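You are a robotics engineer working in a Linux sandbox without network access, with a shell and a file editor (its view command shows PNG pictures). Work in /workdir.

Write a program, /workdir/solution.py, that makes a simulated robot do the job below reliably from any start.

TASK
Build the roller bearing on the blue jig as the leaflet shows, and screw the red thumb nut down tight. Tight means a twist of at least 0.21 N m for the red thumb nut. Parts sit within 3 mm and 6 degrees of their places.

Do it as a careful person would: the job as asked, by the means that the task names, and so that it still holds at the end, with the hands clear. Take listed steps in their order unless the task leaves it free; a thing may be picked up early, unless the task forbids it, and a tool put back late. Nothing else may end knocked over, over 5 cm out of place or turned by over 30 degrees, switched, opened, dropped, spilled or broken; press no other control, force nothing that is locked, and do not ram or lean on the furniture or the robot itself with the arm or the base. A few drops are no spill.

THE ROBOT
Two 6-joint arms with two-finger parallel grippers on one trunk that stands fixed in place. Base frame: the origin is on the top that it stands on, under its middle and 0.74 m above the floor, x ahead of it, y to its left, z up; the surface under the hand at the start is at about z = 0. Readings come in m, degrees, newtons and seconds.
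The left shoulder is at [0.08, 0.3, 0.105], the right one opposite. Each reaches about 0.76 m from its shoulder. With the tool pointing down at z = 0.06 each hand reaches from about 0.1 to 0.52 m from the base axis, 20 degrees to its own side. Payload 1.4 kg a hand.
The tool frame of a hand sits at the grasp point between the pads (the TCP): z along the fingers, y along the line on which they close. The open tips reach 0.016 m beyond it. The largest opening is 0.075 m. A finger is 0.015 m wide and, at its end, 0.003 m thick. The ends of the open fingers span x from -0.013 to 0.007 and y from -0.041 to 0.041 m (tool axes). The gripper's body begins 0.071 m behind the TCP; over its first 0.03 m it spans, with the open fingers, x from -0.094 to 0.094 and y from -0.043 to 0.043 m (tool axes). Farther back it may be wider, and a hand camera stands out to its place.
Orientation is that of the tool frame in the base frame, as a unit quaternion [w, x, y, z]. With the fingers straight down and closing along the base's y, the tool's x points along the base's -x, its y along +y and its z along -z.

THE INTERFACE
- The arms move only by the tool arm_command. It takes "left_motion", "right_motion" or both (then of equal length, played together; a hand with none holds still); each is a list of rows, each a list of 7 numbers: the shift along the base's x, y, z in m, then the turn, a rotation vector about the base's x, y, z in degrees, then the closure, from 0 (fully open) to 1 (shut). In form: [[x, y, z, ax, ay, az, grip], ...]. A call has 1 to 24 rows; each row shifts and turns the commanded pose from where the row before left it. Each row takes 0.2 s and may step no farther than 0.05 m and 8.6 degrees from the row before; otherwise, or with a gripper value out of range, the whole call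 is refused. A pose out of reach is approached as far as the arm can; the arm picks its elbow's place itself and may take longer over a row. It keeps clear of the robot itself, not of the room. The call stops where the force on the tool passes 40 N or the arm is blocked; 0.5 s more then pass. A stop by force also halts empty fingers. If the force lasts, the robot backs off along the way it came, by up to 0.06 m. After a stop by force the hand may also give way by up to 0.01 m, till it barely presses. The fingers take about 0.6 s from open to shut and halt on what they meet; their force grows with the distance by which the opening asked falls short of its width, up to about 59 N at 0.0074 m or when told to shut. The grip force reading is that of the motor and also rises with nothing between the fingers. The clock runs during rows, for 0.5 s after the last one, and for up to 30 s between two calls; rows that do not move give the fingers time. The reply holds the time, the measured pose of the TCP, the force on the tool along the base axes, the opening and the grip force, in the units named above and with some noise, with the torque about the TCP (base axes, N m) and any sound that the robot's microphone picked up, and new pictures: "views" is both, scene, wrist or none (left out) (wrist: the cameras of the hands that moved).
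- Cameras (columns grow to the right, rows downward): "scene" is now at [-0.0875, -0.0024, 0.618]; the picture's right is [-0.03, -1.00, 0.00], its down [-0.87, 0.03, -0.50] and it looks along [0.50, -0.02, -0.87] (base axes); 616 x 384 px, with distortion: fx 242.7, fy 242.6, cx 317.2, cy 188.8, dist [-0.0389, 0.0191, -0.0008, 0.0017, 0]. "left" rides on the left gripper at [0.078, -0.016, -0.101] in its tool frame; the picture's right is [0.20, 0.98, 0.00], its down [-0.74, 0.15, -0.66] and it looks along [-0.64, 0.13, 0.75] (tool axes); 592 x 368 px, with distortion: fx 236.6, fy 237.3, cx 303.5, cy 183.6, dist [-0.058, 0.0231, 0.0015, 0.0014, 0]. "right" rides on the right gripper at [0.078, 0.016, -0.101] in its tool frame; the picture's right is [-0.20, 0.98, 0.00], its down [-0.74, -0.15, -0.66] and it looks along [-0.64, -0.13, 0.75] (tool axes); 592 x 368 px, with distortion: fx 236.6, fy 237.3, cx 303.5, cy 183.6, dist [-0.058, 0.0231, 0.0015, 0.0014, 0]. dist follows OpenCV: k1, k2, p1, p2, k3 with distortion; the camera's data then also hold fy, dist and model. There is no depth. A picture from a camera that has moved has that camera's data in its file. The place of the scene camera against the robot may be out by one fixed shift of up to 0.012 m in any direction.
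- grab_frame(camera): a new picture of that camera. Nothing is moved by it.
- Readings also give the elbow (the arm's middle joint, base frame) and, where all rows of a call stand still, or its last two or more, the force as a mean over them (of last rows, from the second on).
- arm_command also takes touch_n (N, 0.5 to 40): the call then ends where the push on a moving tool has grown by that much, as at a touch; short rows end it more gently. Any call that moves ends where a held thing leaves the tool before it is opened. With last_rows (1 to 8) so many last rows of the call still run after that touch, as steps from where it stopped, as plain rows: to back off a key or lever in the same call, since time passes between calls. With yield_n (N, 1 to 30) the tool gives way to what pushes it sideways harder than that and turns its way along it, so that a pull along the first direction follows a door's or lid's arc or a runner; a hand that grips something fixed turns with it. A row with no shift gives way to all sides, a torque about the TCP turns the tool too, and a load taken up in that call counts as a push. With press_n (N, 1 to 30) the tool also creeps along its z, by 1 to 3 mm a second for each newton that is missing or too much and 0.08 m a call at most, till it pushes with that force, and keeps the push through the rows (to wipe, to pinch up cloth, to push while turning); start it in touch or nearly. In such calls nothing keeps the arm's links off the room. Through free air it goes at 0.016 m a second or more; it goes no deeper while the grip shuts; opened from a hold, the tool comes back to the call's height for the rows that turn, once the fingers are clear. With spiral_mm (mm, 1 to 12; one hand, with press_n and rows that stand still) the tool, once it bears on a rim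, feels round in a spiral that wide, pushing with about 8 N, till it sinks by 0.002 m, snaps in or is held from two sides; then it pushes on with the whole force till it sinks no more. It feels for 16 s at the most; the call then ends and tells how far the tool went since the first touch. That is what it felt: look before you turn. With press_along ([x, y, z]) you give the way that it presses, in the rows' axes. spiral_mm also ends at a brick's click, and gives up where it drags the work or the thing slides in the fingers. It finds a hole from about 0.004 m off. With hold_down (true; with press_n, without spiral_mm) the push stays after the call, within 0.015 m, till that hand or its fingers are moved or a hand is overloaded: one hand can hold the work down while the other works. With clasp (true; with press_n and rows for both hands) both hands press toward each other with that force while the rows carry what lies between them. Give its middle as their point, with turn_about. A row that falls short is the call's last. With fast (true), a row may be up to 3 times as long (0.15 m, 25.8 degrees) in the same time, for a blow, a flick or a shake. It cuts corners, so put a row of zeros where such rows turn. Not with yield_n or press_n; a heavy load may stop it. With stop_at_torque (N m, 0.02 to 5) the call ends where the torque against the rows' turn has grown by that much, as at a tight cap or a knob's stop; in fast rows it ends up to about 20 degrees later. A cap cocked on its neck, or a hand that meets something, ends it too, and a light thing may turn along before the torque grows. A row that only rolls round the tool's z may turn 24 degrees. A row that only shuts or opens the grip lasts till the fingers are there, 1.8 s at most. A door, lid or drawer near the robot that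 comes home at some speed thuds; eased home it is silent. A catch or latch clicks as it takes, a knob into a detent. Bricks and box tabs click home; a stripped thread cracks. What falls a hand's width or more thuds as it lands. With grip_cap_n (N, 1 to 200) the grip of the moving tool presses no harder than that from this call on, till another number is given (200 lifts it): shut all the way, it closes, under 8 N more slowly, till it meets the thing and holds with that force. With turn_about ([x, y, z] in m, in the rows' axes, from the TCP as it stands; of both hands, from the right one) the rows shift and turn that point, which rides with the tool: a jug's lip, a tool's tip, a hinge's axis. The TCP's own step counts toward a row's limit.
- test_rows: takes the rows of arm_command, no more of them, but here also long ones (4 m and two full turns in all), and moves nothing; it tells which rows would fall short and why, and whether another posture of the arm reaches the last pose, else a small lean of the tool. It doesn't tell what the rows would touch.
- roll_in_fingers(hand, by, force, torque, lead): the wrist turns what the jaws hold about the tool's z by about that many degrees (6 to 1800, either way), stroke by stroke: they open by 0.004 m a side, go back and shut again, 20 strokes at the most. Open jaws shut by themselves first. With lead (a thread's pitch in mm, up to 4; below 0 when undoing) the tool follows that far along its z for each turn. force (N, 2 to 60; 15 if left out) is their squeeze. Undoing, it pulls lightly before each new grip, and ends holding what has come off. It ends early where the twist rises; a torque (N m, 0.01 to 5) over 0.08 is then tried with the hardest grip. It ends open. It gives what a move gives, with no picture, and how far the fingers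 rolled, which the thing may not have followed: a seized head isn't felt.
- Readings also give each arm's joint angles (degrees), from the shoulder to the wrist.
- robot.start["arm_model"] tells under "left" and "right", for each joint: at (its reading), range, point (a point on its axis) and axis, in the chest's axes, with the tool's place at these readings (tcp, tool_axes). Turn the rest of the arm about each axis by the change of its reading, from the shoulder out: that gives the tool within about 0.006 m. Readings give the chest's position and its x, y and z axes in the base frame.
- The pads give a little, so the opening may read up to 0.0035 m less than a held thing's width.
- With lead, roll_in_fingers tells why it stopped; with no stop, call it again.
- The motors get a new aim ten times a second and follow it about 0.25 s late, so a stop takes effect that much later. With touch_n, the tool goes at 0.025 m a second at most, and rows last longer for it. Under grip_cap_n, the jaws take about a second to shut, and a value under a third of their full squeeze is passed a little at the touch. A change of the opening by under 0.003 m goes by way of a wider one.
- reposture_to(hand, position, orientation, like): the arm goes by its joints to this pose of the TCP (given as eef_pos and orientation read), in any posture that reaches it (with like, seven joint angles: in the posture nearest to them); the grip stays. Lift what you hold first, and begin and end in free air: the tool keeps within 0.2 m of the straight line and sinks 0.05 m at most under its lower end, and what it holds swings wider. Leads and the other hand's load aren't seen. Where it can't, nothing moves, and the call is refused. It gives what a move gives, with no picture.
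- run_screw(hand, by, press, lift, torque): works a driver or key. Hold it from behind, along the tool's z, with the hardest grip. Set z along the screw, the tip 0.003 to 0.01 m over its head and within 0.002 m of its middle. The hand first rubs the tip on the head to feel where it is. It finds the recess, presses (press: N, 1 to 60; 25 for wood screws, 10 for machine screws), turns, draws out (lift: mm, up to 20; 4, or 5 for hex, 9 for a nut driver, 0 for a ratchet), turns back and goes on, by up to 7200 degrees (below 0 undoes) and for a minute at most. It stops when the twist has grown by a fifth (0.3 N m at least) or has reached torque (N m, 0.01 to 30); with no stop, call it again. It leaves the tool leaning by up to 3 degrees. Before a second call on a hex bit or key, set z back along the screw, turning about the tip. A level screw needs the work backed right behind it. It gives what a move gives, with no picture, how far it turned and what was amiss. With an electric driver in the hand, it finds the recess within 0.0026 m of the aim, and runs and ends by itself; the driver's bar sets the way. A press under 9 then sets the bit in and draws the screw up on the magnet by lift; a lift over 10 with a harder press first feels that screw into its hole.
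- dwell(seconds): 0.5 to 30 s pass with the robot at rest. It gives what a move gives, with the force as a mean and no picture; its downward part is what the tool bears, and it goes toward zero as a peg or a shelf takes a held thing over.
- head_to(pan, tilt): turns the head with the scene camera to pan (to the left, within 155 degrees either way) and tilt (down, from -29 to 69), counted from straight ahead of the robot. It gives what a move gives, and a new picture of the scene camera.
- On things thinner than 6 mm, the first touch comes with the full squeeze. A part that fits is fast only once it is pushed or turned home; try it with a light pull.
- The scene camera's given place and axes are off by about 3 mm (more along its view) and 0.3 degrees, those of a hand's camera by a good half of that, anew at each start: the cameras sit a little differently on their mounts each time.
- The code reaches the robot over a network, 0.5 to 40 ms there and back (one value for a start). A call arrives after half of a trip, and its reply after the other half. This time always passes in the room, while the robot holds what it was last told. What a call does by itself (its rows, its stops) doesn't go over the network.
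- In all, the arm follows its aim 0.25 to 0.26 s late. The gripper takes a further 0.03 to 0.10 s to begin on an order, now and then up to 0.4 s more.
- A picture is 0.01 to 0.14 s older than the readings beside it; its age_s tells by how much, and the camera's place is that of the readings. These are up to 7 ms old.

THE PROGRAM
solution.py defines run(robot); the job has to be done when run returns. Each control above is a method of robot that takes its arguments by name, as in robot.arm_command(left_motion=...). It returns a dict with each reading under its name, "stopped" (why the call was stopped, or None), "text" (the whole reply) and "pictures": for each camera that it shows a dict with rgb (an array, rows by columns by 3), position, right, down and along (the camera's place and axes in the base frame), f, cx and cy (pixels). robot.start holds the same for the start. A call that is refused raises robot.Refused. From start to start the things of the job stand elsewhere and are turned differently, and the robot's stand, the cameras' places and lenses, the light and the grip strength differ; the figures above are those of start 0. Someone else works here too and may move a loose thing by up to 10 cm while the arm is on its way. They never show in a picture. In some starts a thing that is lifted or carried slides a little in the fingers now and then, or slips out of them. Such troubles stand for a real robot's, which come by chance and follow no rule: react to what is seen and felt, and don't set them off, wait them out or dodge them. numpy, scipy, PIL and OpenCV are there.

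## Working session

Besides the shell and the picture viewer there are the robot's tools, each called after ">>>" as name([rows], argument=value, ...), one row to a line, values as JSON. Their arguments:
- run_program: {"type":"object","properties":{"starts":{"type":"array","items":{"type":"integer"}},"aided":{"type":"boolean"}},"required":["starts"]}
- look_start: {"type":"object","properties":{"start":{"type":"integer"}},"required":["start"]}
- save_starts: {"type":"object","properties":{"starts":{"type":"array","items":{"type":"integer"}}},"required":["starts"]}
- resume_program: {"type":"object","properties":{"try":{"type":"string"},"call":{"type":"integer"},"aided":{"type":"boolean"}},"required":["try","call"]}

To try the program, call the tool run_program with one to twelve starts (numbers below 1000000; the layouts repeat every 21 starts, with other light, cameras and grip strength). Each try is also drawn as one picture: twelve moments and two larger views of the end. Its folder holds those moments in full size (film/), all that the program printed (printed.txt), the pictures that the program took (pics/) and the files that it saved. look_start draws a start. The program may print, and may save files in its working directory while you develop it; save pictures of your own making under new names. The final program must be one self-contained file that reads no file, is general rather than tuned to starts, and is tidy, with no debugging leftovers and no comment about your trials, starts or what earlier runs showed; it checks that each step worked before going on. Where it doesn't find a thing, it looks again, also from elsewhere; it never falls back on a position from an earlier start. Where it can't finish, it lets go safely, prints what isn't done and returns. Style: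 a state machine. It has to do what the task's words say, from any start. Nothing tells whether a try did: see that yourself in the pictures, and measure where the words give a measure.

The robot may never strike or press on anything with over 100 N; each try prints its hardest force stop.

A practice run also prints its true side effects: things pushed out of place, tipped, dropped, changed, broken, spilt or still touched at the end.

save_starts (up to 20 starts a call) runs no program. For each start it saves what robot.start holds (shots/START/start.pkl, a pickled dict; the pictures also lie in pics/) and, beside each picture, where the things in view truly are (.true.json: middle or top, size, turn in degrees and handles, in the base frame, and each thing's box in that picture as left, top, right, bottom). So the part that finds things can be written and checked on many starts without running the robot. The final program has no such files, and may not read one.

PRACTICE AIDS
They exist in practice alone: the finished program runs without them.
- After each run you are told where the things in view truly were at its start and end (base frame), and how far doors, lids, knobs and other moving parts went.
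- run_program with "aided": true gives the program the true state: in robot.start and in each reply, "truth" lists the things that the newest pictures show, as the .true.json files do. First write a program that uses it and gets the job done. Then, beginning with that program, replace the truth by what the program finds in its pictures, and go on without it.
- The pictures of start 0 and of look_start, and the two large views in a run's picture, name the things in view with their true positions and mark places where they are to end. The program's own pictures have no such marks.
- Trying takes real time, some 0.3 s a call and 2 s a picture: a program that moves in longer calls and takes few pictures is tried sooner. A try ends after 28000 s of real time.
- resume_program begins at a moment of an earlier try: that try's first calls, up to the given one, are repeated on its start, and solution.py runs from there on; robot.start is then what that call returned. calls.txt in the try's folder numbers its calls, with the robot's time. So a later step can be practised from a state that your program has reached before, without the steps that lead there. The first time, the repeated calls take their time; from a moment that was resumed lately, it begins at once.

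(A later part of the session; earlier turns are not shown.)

```bash
cd /workdir && cat src/h_arm.py src/k_hand.py src/j_parts.py
```

```text
# --------------------------------------------------------------------------
# Moving an arm
# --------------------------------------------------------------------------

FULL_OPENING = 0.075
PLAY = np.array([0.17, 0.05, 0.05, 0.06, 0.12, 0.18]) * DEG
DRAG = np.array([0.33, 0.1, 0.85, 0.75, 0.75, 0.65]) * DEG
DRAG_PER_TORQUE = np.array([0, 0.12, 0, 0, 0, 0]) * DEG
STIFFNESS = np.array([80, 80, 80, 10, 10, 10])
BRISK, GENTLE, SLOW = 0.045, 0.021, 0.005
BACK_OFF = np.repeat([0.025, 15 * DEG], 3)


class Setback(Exception):
    """Something did not go as planned; the job takes stock and goes on."""


class Arm:
    """One arm in terms of its motors' angles.

    Friction holds each joint short of its aim, so the aim is set ahead by a
    lead that is learnt on the way.  side tells on which side of its play each
    joint rests; goals are postures of the links, which lag by that play.
    """

    def __init__(self, robot, name):
        self.robot, self.name = robot, name
        self.reply = robot.start
        self.q = joints_of_reply(name, self.reply)
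        self.aim, self.trail, self.cornered = None, [], False
        self.side, self.load, self.grip = np.zeros(6), NO_LOAD, 0.0
        self.learnt = np.zeros((2, 6))

    @property
    def opening(self):
        return self.reply[self.name + "_gripper_width"]

    @property
    def links(self):
        return self.q - PLAY * self.side

    @property
    def state(self):
        return self.q, self.side, self.load

    def note(self, reply, passed=()):
        """Take in a reply, after a move through the postures passed."""
        self.reply = reply
        for q in list(passed) + [joints_of_reply(self.name, reply)]:
            self.side = np.clip(self.side + (q - self.q) / PLAY, -1, 1)
            self.q = q

    def lead(self, q, way):
        """How far the aim lies ahead of q for joints that go that way (1 or -1; 0 to rest)."""
        own = weight_torques(self.name, q)
        drag = DRAG + DRAG_PER_TORQUE * np.abs(own) + (self.learnt[0] - self.learnt[1]) / 2
        return way * drag + self.learnt.mean(0) - (weight_torques(self.name, q, self.load) - own) / STIFFNESS

    def learn(self, goal, way):
        miss = np.clip(goal - self.q, -0.8 * DEG, 0.8 * DEG)
        self.learnt = np.clip(self.learnt + 0.3 * miss * np.array([way > 0, way < 0]), -1.2 * DEG, 1.2 * DEG)

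    def fix_aim(self):
        """Make the aim known again after a call that ended early; where it ran out of reach, go back along the trail."""
        self.aim = self.q + self.lead(self.q, 0)
        here = tool = forward(self.name, self.aim)
        while self.cornered and self.trail and (np.abs(here.twist_to(tool)) < BACK_OFF).all():
            self.aim = self.trail.pop()
            tool = forward(self.name, self.aim)
        self.cornered = False
        x, y, z, w = Rotation.from_matrix(tool.R).as_quat()
        self.note(self.robot.reposture_to(hand=self.name, position=tool.p.tolist(), orientation=[w, x, y, z],
                                          like=reading_of_joints(self.name, self.aim)))

    def send(self, aims, grips=None, passed=(), look=False, **options):
        """Play a row for each aim; raises Setback if the call ends early."""
        path = [self.aim] + aims
        poses = [forward(self.name, q) for q in path]
        grips = grips or [self.grip] * len(aims)
        rows = [[*(a.twist_to(b) / np.repeat([1, DEG], 3)).tolist(), float(grip)]
                for a, b, grip in zip(poses, poses[1:], grips)]
        self.aim, self.grip = aims[-1], grips[-1]
        for first in range(0, len(rows), 24):
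            if look and first + 24 >= len(rows):
                options["views"] = "wrist"
            reply = self.robot.arm_command(**{self.name + "_motion": rows[first:first + 24]}, **options)
            stop = reply["stopped"] or next((key for key in reply if "out of reach" in key), None)
            if stop:
                self.note(reply)
                self.trail += aims[:np.argmin(np.abs(np.array(path) - self.q).max(1))]
                self.aim, self.cornered = None, "out of reach" in stop
                raise Setback(f"the {self.name} arm stopped: {stop}")
        self.trail = self.trail[-100:] + aims
        self.note(reply, passed)

    def rows_to(self, a, b, pace=BRISK):
        """Aims from a (left out) to b, each within the limits of a row."""
        count = 1
        while True:
            aims = [a + (b - a) * k / count for k in range(count + 1)]
            poses = [forward(self.name, q) for q in aims]
            steps = np.linalg.norm(np.reshape([p.twist_to(n) for p, n in zip(poses, poses[1:])], (-1, 2, 3)), axis=2)
            excess = (steps / [pace, 8.4 * DEG]).max()
            if excess <= 1:
                return aims[1:]
            count = max(count + 1, int(count * excess))

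    def follow(self, legs, opening=None, settle=1, look=False, open_first=False):
        """Go by straight joint moves through legs, a list of (posture, pace).

        After settle rows of rest the aim is drawn back, which stops all creep.
        """
        if self.aim is None:
            self.fix_aim()
        aims, passed, way, run = [self.aim] * (1 + open_first), [self.q], np.zeros(6), np.zeros(6)
        for links, pace in legs:
            q = passed[-1]
            step = links - q + PLAY * np.where(way, way, self.side)
            way = np.where(np.abs(step) > 0.1 * DEG, np.sign(step), way)
            goal = np.where(np.abs(step) > 0.1 * DEG, links + PLAY * way, q)
            run = np.where(run * (goal - q) > 0, run, 0) + goal - q
            start = q + self.lead(q, way)
            if pace < BRISK and np.abs(start - aims[-1]).max() > 1 * DEG:
                aims += self.rows_to(aims[-1], start)
            aims += self.rows_to(aims[-1], goal + self.lead(goal, way), pace)
            passed.append(goal)
        if settle:
            aims += aims[-1:] * settle + [goal + self.lead(goal, 0.2 * way)]
        grips = None if opening is None else [1 - opening / FULL_OPENING] * (len(aims) - 1)
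        self.send(aims[1:], grips, passed[1:-1], look)
        return goal, way * (np.abs(run) > 0.7 * DEG)

    def trim(self, links, tolerance):
        """Inch the joints toward links till each is within its tolerance; they move in jerks."""
        push, last, rest = np.zeros(6), np.zeros(6), self.q
        for _ in range(8):
            way = np.sign(links - self.links) * (np.abs(links - self.links) > tolerance)
            if not way.any():
                break
            push = np.where(way == last, push + 0.1 * DEG, -0.05 * DEG)
            goal, last = np.where(way, links + PLAY * way, np.where(np.isinf(tolerance), rest, self.q)), way
            aim = goal + self.lead(goal, way) + way * push
            self.send([aim, aim, goal + self.lead(goal, 0)])

    def set_opening(self, opening, look=False):
        self.send([self.aim], [1 - opening / FULL_OPENING], look=look)


# --------------------------------------------------------------------------
# A hand with its camera and what it holds
# --------------------------------------------------------------------------

PAD = np.array([0.0, 0.0, 11 * MM])
MOUNT_DOUBT = np.array([1.7 * MM] * 3 + [0.17 * DEG] * 3)
WRIST_RESERVE = 1.2 * DEG
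SWUNG = [1, 3, 4]


def grip_pose(pinch, pitch):
    """The pose of the tool whose fingertips are at pinch."""
    R = tool_axes(0.0, pitch)
    lowest = ((finger_blocks(0.0)[0] - PAD) @ R.T)[:, 2].min()
    return Pose(pinch - UP * lowest - R @ PAD, R)


def part_points(kind):
    return np.vstack([circle_edge(r, z, STEEL, 12).points for r, z in
                      ((kind.radius, 0), (kind.radius / 2, 0), (kind.radius, kind.height))])


class Hand:
    """An arm, its camera and the part in its fingers.

    bias moves the calibrated pose of the tool to where the last picture put it;
    held is the pose of the part in the tool's frame.
    """

    def __init__(self, robot, name):
        self.name, self.arm = name, Arm(robot, name)
        self.told_mount = forward(name, self.arm.q).inv() @ View(robot.start["pictures"][name]).told
        self.eye = Eye(name, self.arm.q, self.told_mount)
        self.bias, self.mounts, self.bench_colour = Pose(), [], BENCH_GREEN
        self.part = self.held = None

    @property
    def tool(self):
        return self.bias @ self.eye.tool(*self.arm.state)

    @property
    def part_pose(self):
        return self.tool @ self.held

    @property
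    def tip_level(self):
        return self.tool.to_world(np.vstack(finger_blocks(self.arm.opening)))[:, 2].min()

    def grips(self, kind):
        """Whether the fingers stand as they do on a part of this kind."""
        return kind.widths[1] < self.arm.opening < kind.widths[2]

    def hold(self, part, held):
        self.part, self.held = part, held
        self.arm.load = (part.kind.mass, held.to_world(UP * part.kind.height / 2)) if part else NO_LOAD

    def points(self, opening=None):
        points = hand_points(self.name, self.arm.opening if opening is None else opening)
        return np.vstack([points, self.held.to_world(part_points(self.part.kind))]) if self.part else points

    def view(self):
        """The picture that came with the last move."""
        view = View(self.arm.reply["pictures"][self.name], self.eye.camera(self.arm.state))
        colour = view.bench_colour()
        self.bench_colour = self.bench_colour if colour is None else colour
        hide_hand(view, self.eye.tool(*self.arm.state), self.arm.opening)
        return view.balance(self.bench_colour)

    def check_mount(self):
        """Measure the camera's seat on the hand by the open fingers in its picture."""
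        view, fingers = self.view(), finger_shape(self.arm.opening)
        view.pose, view.hidden = self.told_mount, view.hidden * 0
        fit = fit_outline(view, lambda eye: fingers, Pose(), MOUNT_DOUBT, pivot=view.pose.p, reaches=(6, 4, 2.5, 1.5, 1.5))
        if fit.support > 0.85:
            self.mounts.append(self.told_mount.twist_to(fit.pose.inv() @ self.told_mount))
            self.eye.first_mount = self.told_mount.nudged(np.median(self.mounts, axis=0))

    def measure_held(self, view, standing=False):
        """Measure the part in the fingers, which may still stand on the bench, and tell whether it was made out.

        A ring may sit higher or lower between the pads than thought; a roller is too small to tell that from a shift.
        """
        tool, kind, fits = self.tool, self.part.kind, []
        small = kind in ROLLERS
        for slide in (None,) if small else (None, 0, -3, 3, 6, 9):
            wide = slide is not None
            shift = [2 if wide else 1.2 if standing else 0.5] * 2 + [0.3 if small else 2 if wide else 1]
            tilt = [0.2, 0.2] if standing else [2 if kind is OUTER else 0.2, 0.3 if small else 3 if wide else 1]
            doubt = np.r_[shift, tilt, 2 if standing and kind.turn else 0.2] * np.repeat([MM, DEG], 3)
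            fit = fit_outline(view, kind.close, self.part_pose.shifted(-UP * (slide or 0) * MM), np.kron(np.eye(2), tool.R) * doubt,
                              5 * MM * wide, pivot=tool.to_world(PAD))
            fits.append((fit.support - 0.08 * wide, fit.pose))
            if fit.support > 0.9:
                break
        support, pose = max(fits, key=lambda fit: fit[0])
        if support > (0.7 if small and not standing else 0.5):
            self.held = tool.inv() @ pose
        return support > 0.47

    def posture(self, tool, exact=True):
        """The posture that puts the tool at a pose; None if the arm cannot take it."""
        if exact:
            q = self.eye.posture(self.bias.inv() @ tool, 0, self.arm.load)
        else:
            q = inverse(self.name, self.eye.foot.inv() @ tool)
            q = None if q is None else q - self.eye.zeros
        return q if joint_room(q) > (0 if exact else WRIST_RESERVE) else None

    def raised(self, tool, height, exact=True):
        """The posture with the tool so much higher, leaning outward if the wrist needs that."""
        pad = Pose(tool.to_world(PAD))
        across = unit(np.cross(pad.p - arm_base(self.name), UP))
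        for lean in np.arange(0, 0.01 + abs(height) * 0.3 / MM, 1.5) * DEG:
            for sign in (1, -1):
                q = self.posture(pad.nudged(np.r_[UP * height, across * lean * sign]) @ pad.inv() @ tool, exact)
                if joint_room(q) > min(WRIST_RESERVE, height * 0.1 * DEG / MM):
                    return q
        return None

    def shaft(self, tool, heights, pace=GENTLE):
        """Legs along the vertical through a pose of the tool, by way of these heights above it."""
        heights = [h for a, b in zip(heights, heights[1:]) for h in np.linspace(a, b, 2 + int(abs(b - a) / 0.019))[1:]]
        legs = [(self.raised(tool, height), pace) for height in heights]
        if any(q is None for q, _ in legs):
            raise Setback(f"the {self.name} arm cannot go straight up or down there")
        return legs

    def lift(self, height):
        """Legs that lift the tool: straight up if the arm can, else by the shoulder alone."""
        try:
            return self.shaft(self.tool, [0.0, max(height, 1 * MM)])
        except Setback:
            links = self.arm.links
            return [(links + np.eye(6)[1] * height / joint_twists(self.name, links, self.tool.p)[2, 1], GENTLE)]

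    def swung(self, point, goal):
        """Turns of shoulder and wrist that bring a point that rides on the tool to goal."""
        links, turn = self.arm.links, np.zeros(6)
        start = self.eye.tool(links, 0, self.arm.load)
        local = self.tool.to_local(point)
        for _ in range(3):
            now = self.eye.tool(links + turn, 0, self.arm.load).to_world(local)
            slope = joint_twists(self.name, links + turn, now)[:3, SWUNG]
            turn[SWUNG] += np.linalg.solve(slope, goal - point - (now - start.to_world(local)))
        return turn

    def trim(self, point, goal, tolerances):
        """Bring a point to goal by shoulder, wrist pitch and wrist yaw, each within its tolerance in m.

        Returns how far the wrist had to move it.
        """
        turn, limits = self.swung(point, goal), np.full(6, np.inf)
        levers = np.linalg.norm(joint_twists(self.name, self.arm.q, point)[:3, SWUNG], axis=0)
        limits[SWUNG] = tolerances / levers
        if joint_room(self.arm.links + turn) < -1 * DEG or np.abs(turn[3:]).max() > 4 * DEG:
            raise Setback(f"the {self.name} hand is too far off its place")
        self.arm.trim(self.arm.links + turn, limits)
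        return np.linalg.norm((turn[SWUNG] * levers)[1:])


# --------------------------------------------------------------------------
# The loose parts
# --------------------------------------------------------------------------


@dataclass(eq=False)
class Kind:
    """A kind of part.  Lengths are given in mm."""

    name: str
    shape: object   # its outline, see fit_outline
    cue: object     # its colour against the bench
    mass: float
    size: tuple     # radius and height
    face: tuple     # bore, radius and height of the flat ring by which it is spotted
    beside: tuple   # radii between which the bench shows around that ring
    pinch: tuple    # where the fingertips hold it: ahead of its axis, beside it, above its foot
    widths: tuple   # the opening on the way to it, the least and the most when it is held
    levels: tuple   # its foot above the jig's plate: where it enters, is let go, and is seated
    turn: float = 0.0   # after what turn it looks the same; 0 if it is round
    close: object = None   # its outline from close by, if that differs

    def __post_init__(self):
        for name in ("size", "face", "beside", "pinch", "widths", "levels"):
            setattr(self, name, np.array(getattr(self, name)) * MM)
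        self.close = self.close or self.shape
        self.radius, self.height = self.size
        self.core = self.radius if self.face[0] else 7.5 * MM
        self.tube = (max(self.face[0] - 1 * MM, 0.0), self.radius, 0.0, self.height)
        self.entry, self.release, self.seat = self.levels + PLATE_TOP


INNER = Kind("inner ring", inner_ring_shape, STEEL, 0.29, (32.5, 31), (23, 28.5, 31), (35, 42),
             (0, 0, 11.5), (75, 53, 60), (44.5, 0, 0))
CAGE = Kind("cage", cage_shape, BRASS, 0.15, (41.5, 27), (32, 43, 12), (54, 62),
            (27.4, 0, 9), (75, 57, 67), (5, 0, 0), POCKET_STEP)
ROLLER = Kind("roller", roller_shape, STEEL, 0.035, (7.5, 25), (0, 6, 25), (11, 17),
              (0, 0, 15.5), (32, 10, 16), (28, 17.5, 5), close=held_roller_shape)
OUTER = Kind("outer ring", outer_ring_shape, STEEL, 0.47, (50, 36), (45, 49.5, 36), (53, 59),
             (0, 47.2, 20), (26, 1.5, 8), (30, 12, 0))
ANGLE = Kind("angle ring", angle_ring_shape, STEEL, 0.14, (32.5, 14), (23, 30, 12), (36, 43),
             (0, 0, 6.8), (75, 50, 66), (44.5, 31, 31))
DISC = Kind("clamp disc", disc_shape, BLACK, 0.17, (27, 10), (6, 23, 8), (32, 38),
            (0, 0, 2.2), (72, 48, 55), (69, 45, 45), close=close_disc_shape)
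NUT = Kind("thumb nut", nut_shape, RED, 0.03, (15, 16), (5, 14, 12), (24, 30),
           (0, 0, 3.5), (50, 26, 34), (69, 60, 55), close=close_nut_shape)
FALLEN = Kind("fallen roller", fallen_roller_shape, BRIGHT, 0.035, (14, 15), (0, 7, 13), (17, 23),
              (0, 0, 2), (36, 10, 27), (0, 0, 0), np.pi)
KINDS = (OUTER, CAGE, INNER, ANGLE, DISC, NUT, ROLLER)
ROLLERS = (ROLLER, FALLEN)


class Part:
    """A part as it was last seen; pose is that of the middle of its foot."""

    def __init__(self, kind, pose, merit=1.0):
        self.kind, self.pose, self.merit, self.brought = kind, pose, merit, False

    def obstacle(self):
        if self.kind is FALLEN:
            return capsule(*self.pose.to_world(block((-6 * MM, 6 * MM), [0], [ROLLER.radius])), 9 * MM)
        return column(self.pose.p, self.kind.radius, self.pose.p[2] + self.kind.height)


def spot(view, kind, middle, half, level):
    """The places on a level, best first, where the colours in a view suggest a kind of part."""
    plan = Plan(view, level + kind.face[2], middle, half)
    shade = plan.rgb @ kind.cue
    inside, beside = plan.ring(*kind.face[:2]), plan.ring(*kind.beside)
    shares = [plan.total(1, kernel) for kernel in (inside, beside)]
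    score = (plan.mean(shade, inside, 0.01) - plan.mean(shade, beside, 0.01)) * (np.minimum(*shares) > 0.4)
    if not level:
        score *= ramp(plan.mean(plan.bench(), beside, 0.01), 0.15, 0.45)
    return [place + UP * level for place, _ in plan.peaks(score, 0.04, max(kind.radius / 2, 0.012), 40)]


def fit_part(view, kind, place, search=4 * MM):
    """The best fit of a part that stands near place."""
    pose = Pose(place)
    if kind.turn:
        shifts = grid_shifts(search + 2 * MM, 1.5 * MM)
        pose = max((Pose(place, rot_z(turn)) for turn in np.arange(0, kind.turn, 5 * DEG)),
                   key=lambda p: match_scores(view, kind.shape(p.to_local(view.pose.p)).moved(p), shifts).max())
    depth = 1.5 * MM if kind.radius > 0.02 else 0.1 * MM
    spread = np.array([8 * MM, 8 * MM, depth, 0.005, 0.005, 0.1 if kind.turn else 1e-4])
    return fit_outline(view, kind.shape, pose, spread, search, reaches=(2.5, 2, 2), slack=1.1 * MM)


def identify(view, kind, place, search=4 * MM, expected=False):
    """The part of a kind that a view shows near place, or None."""
    fit = fit_part(view, kind, place, search)
    if fit.support > (0.6 if expected else 0.85 if kind in ROLLERS else 0.72) and fit.count >= (24 if kind is FALLEN else 14):
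        return Part(kind, upright(fit.pose, place[2]), fit.support * min(1, fit.count / 24) * (0.9 if place[2] else 1))
    return None


def recognise(view, part):
    """A known part as a view shows it, or None; a roller may turn out to lie, or to stand."""
    found = [identify(view, part.kind, part.pose.p, 10 * MM, expected=True)]
    if part.kind in ROLLERS and not (found[0] and found[0].merit > 0.95):
        found.append(identify(view, FALLEN if part.kind is ROLLER else ROLLER, part.pose.p, 12 * MM))
    return max(filter(None, found), key=lambda again: again.merit, default=None)


def find_parts(view, kinds, middle, half, ground, level=0.0):
    """The parts of these kinds that a view shows on a level around middle.

    ground(place) gives the level on which a part can stand there, or None.
    """
    found = []
    for kind in kinds:
        places = [place for place in spot(view, kind, middle, half, level) if ground(place) == level]
        if kind in ROLLERS:
            places = [place for place in places if all(flat_distance(place, big.pose.p) > big.kind.radius + 0.012
                                                       for big in found if big.kind not in ROLLERS)]
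        found += filter(None, (identify(view, kind, place) for place in places[:{ROLLER: 20, FALLEN: 8}.get(kind, 3)]))
    return distinct(found)


def distinct(parts):
    """Of parts that would stand in the same place, the one that was seen best."""
    kept = []
    for part in sorted(parts, key=lambda p: (p.kind in ROLLERS, -p.merit)):
        if all(flat_distance(part.pose.p, other.pose.p) > part.kind.core + other.kind.core - 1.5 * MM for other in kept):
            kept.append(part)
    return kept
```

```bash
cd /workdir && cat src/l_bench.py src/c_fit.py
```

```text
# --------------------------------------------------------------------------
# What is known of the bench
# --------------------------------------------------------------------------

ROUGH_SIGHT = np.array([0.02] * 3 + [0.06] * 3)
FINE_SIGHT = np.array([3 * MM] * 3 + [1 * DEG] * 3)
NEARBY = 0.12
BEARING = (0.0, 46 * MM, PLATE_TOP, 46 * MM)
POCKET_ORDER = (0, 6, 3, 9, 1, 7, 4, 10, 2, 8, 5, 11)
STEPS = (INNER, CAGE) + (ROLLER,) * POCKETS + (OUTER, ANGLE, DISC, NUT)


class Bench:
    """The jig, the tray, the leaflet, the loose parts and those that are built in.

    The poses of the built parts are given in the jig's frame.
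    """

    def __init__(self, jig, tray, leaflet, eyes):
        self.marks = [Mark(jig, jig_shape)] + ([Mark(tray, tray_shape)] if tray else [])
        self.leaflet, self.head = leaflet, HeadEye()
        self.calibration = Calibration(eyes + [self.head] + self.marks)
        self.loose, self.built, self.last_loss = [], [], jig.p

    @property
    def jig(self):
        return self.marks[0].pose

    @property
    def next_kind(self):
        return STEPS[len(self.built)] if len(self.built) < len(STEPS) else None

    def seat(self, kind):
        """Where the next part of a kind belongs, in the jig's frame."""
        place = self.built[:2][-1].pose.p if kind in (CAGE, OUTER) else np.zeros(3)
        if kind is ROLLER:
            place = self.built[1].pose.to_world(heading(POCKET_ORDER[len(self.built) - 2] * POCKET_STEP) * (PITCH_RADIUS + 0.2 * MM))
        return np.array([place[0], place[1], kind.seat])

    def entry(self, kind):
        """Where the next part of a kind enters its place, in the base frame."""
        return self.jig.to_world(self.seat(kind) * [1, 1, 0] + UP * kind.entry)

    def pocket_rim(self, offsets):
        """How high above its entry a roller lands at these offsets from it: on the inner ring or on the prongs."""
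        outward = offsets @ unit((self.entry(ROLLER) - self.jig.p) * [1, 1, 0])
        return PLATE_TOP - ROLLER.entry + np.where(outward < -1.1 * MM, INNER.height, CAGE_TOP)

    def standing(self):
        """Every part with its pose in the base frame."""
        return [(part, part.pose) for part in self.loose] + [(part, self.jig @ part.pose) for part in self.built]

    def covers(self, without=None):
        return [(pose, part.kind.tube) for part, pose in self.standing() if part is not without]

    def ground(self, place):
        """The level on which a loose part would stand at a place; None where none can."""
        ahead, aside, _ = self.leaflet.to_local(place)
        on_robot = any((np.abs(place - arm_base(hand))[:2] < [0.045, 0.107]).all() for hand in SIDE)
        if (on_robot or np.linalg.norm(place) < TRUNK_FOOT or flat_distance(place, self.jig.p) < CAGE.radius + 4 * MM
                or (ahead > 0 and abs(aside) < LEAFLET_HALF * (1 + 4 * ahead))):
            return None
        inside = max((half - np.abs(mark.pose.to_local(place)[:2])).min() for mark, half in zip(self.marks, (PLATE_HALF, TRAY_HALF)))
        return PLATE_TOP if inside > 0 else 0.0 if inside < -4 * MM else None

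    def space(self, fine=False, without=None, floor=-0.01):
        """The obstacles: all the parts (without the one to be taken) if fine, else a level above them."""
        jig = self.jig.p
        things = [leaflet_wedge(self.leaflet, 0.01)]
        if not fine:
            return Space(CLUTTER_TOP, things + [column(jig, OUTER.radius, OUTER.seat + OUTER.height),
                                                column(jig, INNER.radius, DISC.seat + DISC.height), column(jig, NUT.radius, STUD[3])])
        things += [slab(mark.pose, half, PLATE_TOP) for mark, half in zip(self.marks, (PLATE_HALF, TRAY_HALF))]
        things += [column(jig, tube[1], tube[3]) for tube in (POST, STUD)]
        if without and self.built:
            things.append(column(jig, PITCH_RADIUS + ROLLER.radius, INNER.seat + INNER.height))
        return Space(floor, things + [part.obstacle() for part in self.loose if part is not without])

    def calibrate(self, eye, shots):
        """Find an arm's errors from (state, view) of the marks, and tell whether that worked.

        The zeros of the wrist may be far out, so they are searched for first.
        """
        def match(zeros):
            eye.first_zeros, total = np.r_[0, 0, 0, zeros, 0], 0.0
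            for (state, view), edges in zip(shots, outlines):
                view.pose = eye.camera(state)
                total += match_scores(view, edges, np.zeros((1, 3)), 8)[0]
            return total

        outlines = [joined([mark.shape(mark.pose.to_local(view.pose.p)).moved(mark.pose) for mark in self.marks]) for _, view in shots]
        match(max(product(np.arange(-12, 12.1, 1.5) * DEG, np.arange(-10, 10.1, 2) * DEG), key=match))
        for _ in range(2):
            missed = []
            for state, view in shots:
                view.pose = eye.camera(state)
                missed += [] if self.sight(eye, state, view, rough=True) else [(state, view)]
                self.calibration.refine()
            shots = missed
        return sum(sighting[0] is eye for sighting in self.calibration.sightings) >= 4

    def sight(self, eye, state, view, covers=(), rough=False):
        """Check a camera against the jig and the tray, set the view's pose right, and tell whether either was seen."""
        covers, seen = self.covers() + list(covers), None
        for mark in self.marks[::-1]:
            near = [cover for cover in covers if flat_distance(cover[0].p, mark.pose.p) < 0.2]
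            fit = (fit_outline(view, mark.shape, mark.pose, ROUGH_SIGHT, 0.025, covers=near, reaches=(8, 5, 3, 2, 1.5, 1.5)) if rough
                   else fit_outline(view, mark.shape, mark.pose, FINE_SIGHT, covers=near, reaches=(4, 2, 1.5, 1.5)))
            if fit.support > 0.8 and fit.count > (50 if rough else 30):
                seen = self.calibration.add(eye, state, mark, view, fit)
        view.pose = seen or eye.camera(state)
        return seen is not None

    def in_plain_sight(self, view, part):
        rim = circle_edge(part.kind.radius, part.kind.height, STEEL, 12).points + part.pose.p
        return view.shows(view.project(rim), 4).all() and not any(
            behind(pose.to_local(rim), pose.to_local(view.pose.p), tube).any() for pose, tube in self.covers(part))

    def refresh(self, view, middle, half=NEARBY):
        """Bring the loose parts around middle up to date with a view; returns the known ones in it."""
        seen = []
        for part in [part for part in self.loose if flat_distance(part.pose.p, middle) < half]:
            again = recognise(view, part)
            if again:
                part.kind, part.pose, part.merit = again.kind, again.pose, max(again.merit, part.merit)
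                seen.append(part)
            elif self.in_plain_sight(view, part):
                self.forget(part)
                self.last_loss = part.pose.p
            elif part.kind in ROLLERS:
                part.merit = 0.0

        def ground(place):
            taken = any(flat_distance(place, part.pose.p) < part.kind.core + 6 * MM for part in self.loose if part.merit)
            hidden = behind((place + UP * 0.02 - self.jig.p)[None], view.pose.p - self.jig.p, BEARING)[0]
            return None if taken or hidden else self.ground(place)

        kinds = self.wanted() + [FALLEN] * (ROLLER in self.wanted())
        self.add(find_parts(view, kinds, middle, (half, half), ground))
        self.add(find_parts(view, [kind for kind in kinds if kind.radius < 0.02], middle, (half, half), ground, PLATE_TOP))
        return seen

    def forget(self, part):
        self.loose = [other for other in self.loose if other is not part]

    def watch_built(self, view, covers):
        """Follow the small shifts on the jig of what the next part has to fit: the inner ring, then the cage."""
        if 0 < len(self.built) <= 2 + POCKETS:
            part = self.built[:2][-1]
            shape = partial(filled_cage_shape, POCKET_ORDER[:len(self.built) - 2]) if part.kind is CAGE else part.kind.shape
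            covers = covers + [(self.jig, POST), (self.jig, STUD)] + [(self.jig @ self.built[0].pose, INNER.tube)] * (part.kind is CAGE)
            spread = np.array([1 * MM, 1 * MM, 0.1 * MM, 1e-3, 1e-3, 2 * DEG if part.kind.turn else 1e-4])
            fit = fit_outline(view, shape, self.jig @ part.pose, spread, covers=covers, reaches=(4, 2.5, 1.5, 1.5))
            if fit.support > 0.5 and fit.count > 25:
                part.pose = upright(self.jig.inv() @ fit.pose, part.pose.p[2])

    def seated(self, view, kind):
        """The pose on the jig of the next part, if a view shows it in its place."""
        pose = self.jig @ Pose(self.seat(kind))
        spread = np.array([1 * MM, 1 * MM, 0.2 * MM, 1e-3, 1e-3, 3 * DEG if kind.turn else 1e-4])
        covers = [(self.jig, tube) for tube in (POST, STUD) if tube[3] > kind.seat + kind.height]
        shape = kind.shape if kind is ROLLER else kind.close
        fit = fit_outline(view, shape, pose, spread, covers=covers, reaches=(4, 2.5, 1.5, 1.5), slack=0.7 * MM)
        if fit.support > 0.7 and fit.count >= 12 and flat_distance(fit.pose.p, pose.p) < 1.8 * MM:
            return upright(self.jig.inv() @ fit.pose, kind.seat)
        return None

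    def wanted(self):
        return [kind for kind in KINDS if kind in STEPS[len(self.built):]]

    def add(self, parts):
        """Take in newly seen parts; there is but one of each kind, except for the rollers."""
        for part in parts:
            rivals = [other for other in self.loose if other.kind is part.kind and part.kind not in ROLLERS]
            if all(part.merit > min(other.merit, 0.9) for other in rivals):
                self.loose = [other for other in self.loose if other not in rivals] + [part]
        self.loose = distinct(self.loose)


# --------------------------------------------------------------------------
# Fitting outlines to pictures
# --------------------------------------------------------------------------


class Outline:
    """Edge points of a body, the way along the edge and out of it at each, and a
    cue: the colour weights by which the inside should exceed the outside, or
    zeros if any change of colour will do."""

    def __init__(self, points, along, out, cue):
        self.points = np.asarray(points, float).reshape(-1, 3)
        self.along, self.out, self.cue = (np.broadcast_to(a, self.points.shape) for a in (along, out, cue))

    def fields(self):
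        return self.points, self.along, self.out, self.cue

    def __add__(self, other):
        return joined([self, other])

    def __getitem__(self, keep):
        return Outline(*(a[keep] for a in self.fields()))

    def __len__(self):
        return len(self.points)

    def cued(self, cue):
        return Outline(self.points, self.along, self.out, cue)

    def moved(self, pose):
        return Outline(pose.to_world(self.points), self.along @ pose.R.T, self.out @ pose.R.T, self.cue)


def joined(outlines):
    return Outline(*(np.vstack(parts) for parts in zip(*(outline.fields() for outline in outlines))))


def circle_edge(radius, z, cue, count, bore=False, start=0.0, span=2 * np.pi):
    a = start + (np.arange(count) + 0.5) * span / count
    out = np.c_[np.cos(a), np.sin(a), 0 * a]
    return Outline(out * radius + UP * z, np.cross(UP, out), -out if bore else out, cue)


def line_edge(a, b, out, cue, count):
    a, b = np.array(a, float), np.array(b, float)
    return Outline(a + np.outer((np.arange(count) + 0.5) / count, b - a), unit(b - a), np.array(out, float), cue)


def behind(points, eye, tube, margin=0.0):
    """Which points a tube (bore, radius, foot, top) about the z axis hides from the eye."""
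    bore, radius, foot, top = tube
    d = eye - points
    dz = np.where(np.abs(d[:, 2]) < 1e-9, 1e-9, d[:, 2])
    ends = np.sort(np.c_[foot - margin - points[:, 2], top + margin - points[:, 2]] / dz[:, None], axis=1).clip(0, 1)
    nearest = -(points[:, :2] * d[:, :2]).sum(1) / ((d[:, :2] ** 2).sum(1) + 1e-12)
    steps = np.c_[ends, np.clip(nearest, ends[:, 0], ends[:, 1])]
    r = np.linalg.norm(points[:, None, :2] + steps[..., None] * d[:, None, :2], axis=2)
    return (ends[:, 1] > ends[:, 0]) & (r[:, 2] < radius + margin) & (r.max(1) > bore - margin)


def in_picture(view, edges):
    """Pixels and outward normals of edges that are given in the base frame."""
    pixels = view.project(edges.points)
    along = unit(view.project(edges.points + 1e-4 * edges.along) - pixels)
    normal = np.c_[along[:, 1], -along[:, 0]]
    out = view.project(edges.points + 1e-4 * edges.out) - pixels
    return pixels, normal * np.where((normal * out).sum(1) < 0, -1, 1)[:, None]


def contrast(step, cue):
    return np.where(cue.any(-1), (step * cue).sum(-1), 0.6 * np.linalg.norm(step, axis=-1))


def edge_steps(view, pixels, normal, cue, reach):
    """Where along each normal the cued colour step lies, and how strong it is."""
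    pitch = 0.25
    along = np.arange(-reach - 1, reach + 1.01, pitch)
    colour = view.sample(pixels[:, None] + normal[:, None] * along[None, :, None], True)
    step, along = contrast(colour[:, :-6] - colour[:, 6:], cue[:, None]), along[3:-3]
    peak = (step[:, 1:-1] >= step[:, :-2]) & (step[:, 1:-1] > step[:, 2:])
    k = (np.where(peak, step[:, 1:-1], 0) * (1 - 0.4 * (along[1:-1] / reach) ** 2)).argmax(1) + 1
    rows = np.arange(len(k))
    a, b, c = step[rows, k - 1], step[rows, k], step[rows, k + 1]
    shift = np.clip((a - c) / np.minimum(2 * (a - 2 * b + c), -1e-9), -1, 1)
    return along[k] + pitch * shift, np.where(peak[rows, k - 1], b, 0)


FAINT_STEP, CLEAR_STEP = 0.025, 0.10


def match_scores(view, edges, shifts, gap=1.2):
    """How well edges in the base frame match the picture after each of the shifts."""
    normal = in_picture(view, edges)[1] * gap
    pixels = view.project(edges.points[None] + shifts[:, None])
    step = contrast(view.sample(pixels - normal) - view.sample(pixels + normal), edges.cue)
    seen = view.shows(pixels)
    return (np.tanh(step / CLEAR_STEP) * seen).sum(1) / np.maximum(seen.sum(1), 0.5 * len(edges))


def grid_shifts(radius, pitch, a=(1.0, 0, 0), b=(0, 1.0, 0)):
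    steps = np.arange(-np.ceil(radius / pitch), np.ceil(radius / pitch) + 1) * pitch
    i, j = (g.ravel() for g in np.meshgrid(steps, steps))
    keep = np.hypot(i, j) <= radius + 0.5 * pitch
    return np.outer(i[keep], a) + np.outer(j[keep], b)


class Fit:
    """A body's pose as one picture shows it; support is the share of its visible
    edges that were found, information the weight of the twist about pivot."""

    def __init__(self, pose, support=0.0, count=0, information=None, edges=None):
        self.pose, self.support, self.count, self.information, self.edges = pose, support, count, information, edges


def fit_outline(view, shape, pose, spread, search=0.0, prior=None, pivot=None, covers=(), reaches=(3, 2, 1.5, 1.5), slack=0.0):
    """Fit shape (eye -> Outline, in the body's frame) to a view, starting at pose.

    spread holds the doubt about the prior pose (shift, then turn about pivot, in
    the base frame, or a matrix whose columns are the doubtful twists); search
    is how far to look sideways first; covers are (pose, tube) that hide edges;
    slack is how far an edge may seem to lie from its place, as a chamfer does.
    """
    prior = prior or pose
    pivot = Pose(prior.p if pivot is None else pivot)
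    spread = np.diag(spread) if np.ndim(spread) == 1 else spread

    def edges_at(body):
        edges = shape(body.to_local(view.pose.p)).moved(body)
        for frame, tube in covers:
            edges = edges[~behind(frame.to_local(edges.points), frame.to_local(view.pose.p), tube, 1.5 * MM)]
        return edges

    def body_at(twist):
        return pivot.nudged(twist) @ pivot.inv() @ prior

    edges = edges_at(pose)
    if len(edges) < 6:
        return Fit(pose)
    if search:
        pixel = np.linalg.norm(edges.points.mean(0) - view.pose.p) / view.focal[0]
        shifts = grid_shifts(search, max(pixel, search / 25))
        scores = match_scores(view, edges[::1 + len(edges) // 150], shifts)
        pose = pose.shifted(shifts[np.argmax(scores - 0.1 * (shifts ** 2).sum(1) / search ** 2)])
    x = np.linalg.lstsq(spread, pivot.twist_to(pose @ prior.inv() @ pivot), rcond=1e-6)[0]
    for reach in reaches:
        body = body_at(spread @ x)
        edges = edges_at(body)
        if len(edges) >= 6:
            pixels, normal = in_picture(view, edges)
            seen = view.shows(pixels)
            edges, pixels, normal = edges[seen], pixels[seen], normal[seen]
        if len(edges) < 6:
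            return Fit(pose)
        offset, strength = edge_steps(view, pixels, normal, edges.cue, reach)
        trust = np.clip((strength - FAINT_STEP) / (CLEAR_STEP - FAINT_STEP), 0, 1)
        lever = edges.points - (pivot.p + (spread @ x)[:3])
        pull = np.stack([((view.project(edges.points + 1e-5 * e) - pixels) * normal).sum(1) / 1e-5 for e in np.eye(3)], 1)
        slope = np.c_[pull, np.cross(lever, pull)]
        jacobian, step = slope @ spread, np.zeros(len(x))
        noise = 0.25 * np.sqrt(max(1.0, len(edges) / 30))
        for width in (reach, reach / 2, 0.5, 0.4):
            weight = trust / (1 + ((offset - jacobian @ step) / width) ** 2) / noise ** 2
            step = np.linalg.solve(jacobian.T @ (weight[:, None] * jacobian) + np.eye(len(x)),
                                   jacobian.T @ (weight * offset) - x)
        x = x + step
    found = (strength > FAINT_STEP) & (np.abs(offset - jacobian @ step) < np.maximum(0.8, slack * np.linalg.norm(pull, axis=1)))
    return Fit(body_at(spread @ x), float(found.mean()), int(found.sum()),
               slope.T @ (weight[:, None] * slope), edges)
```

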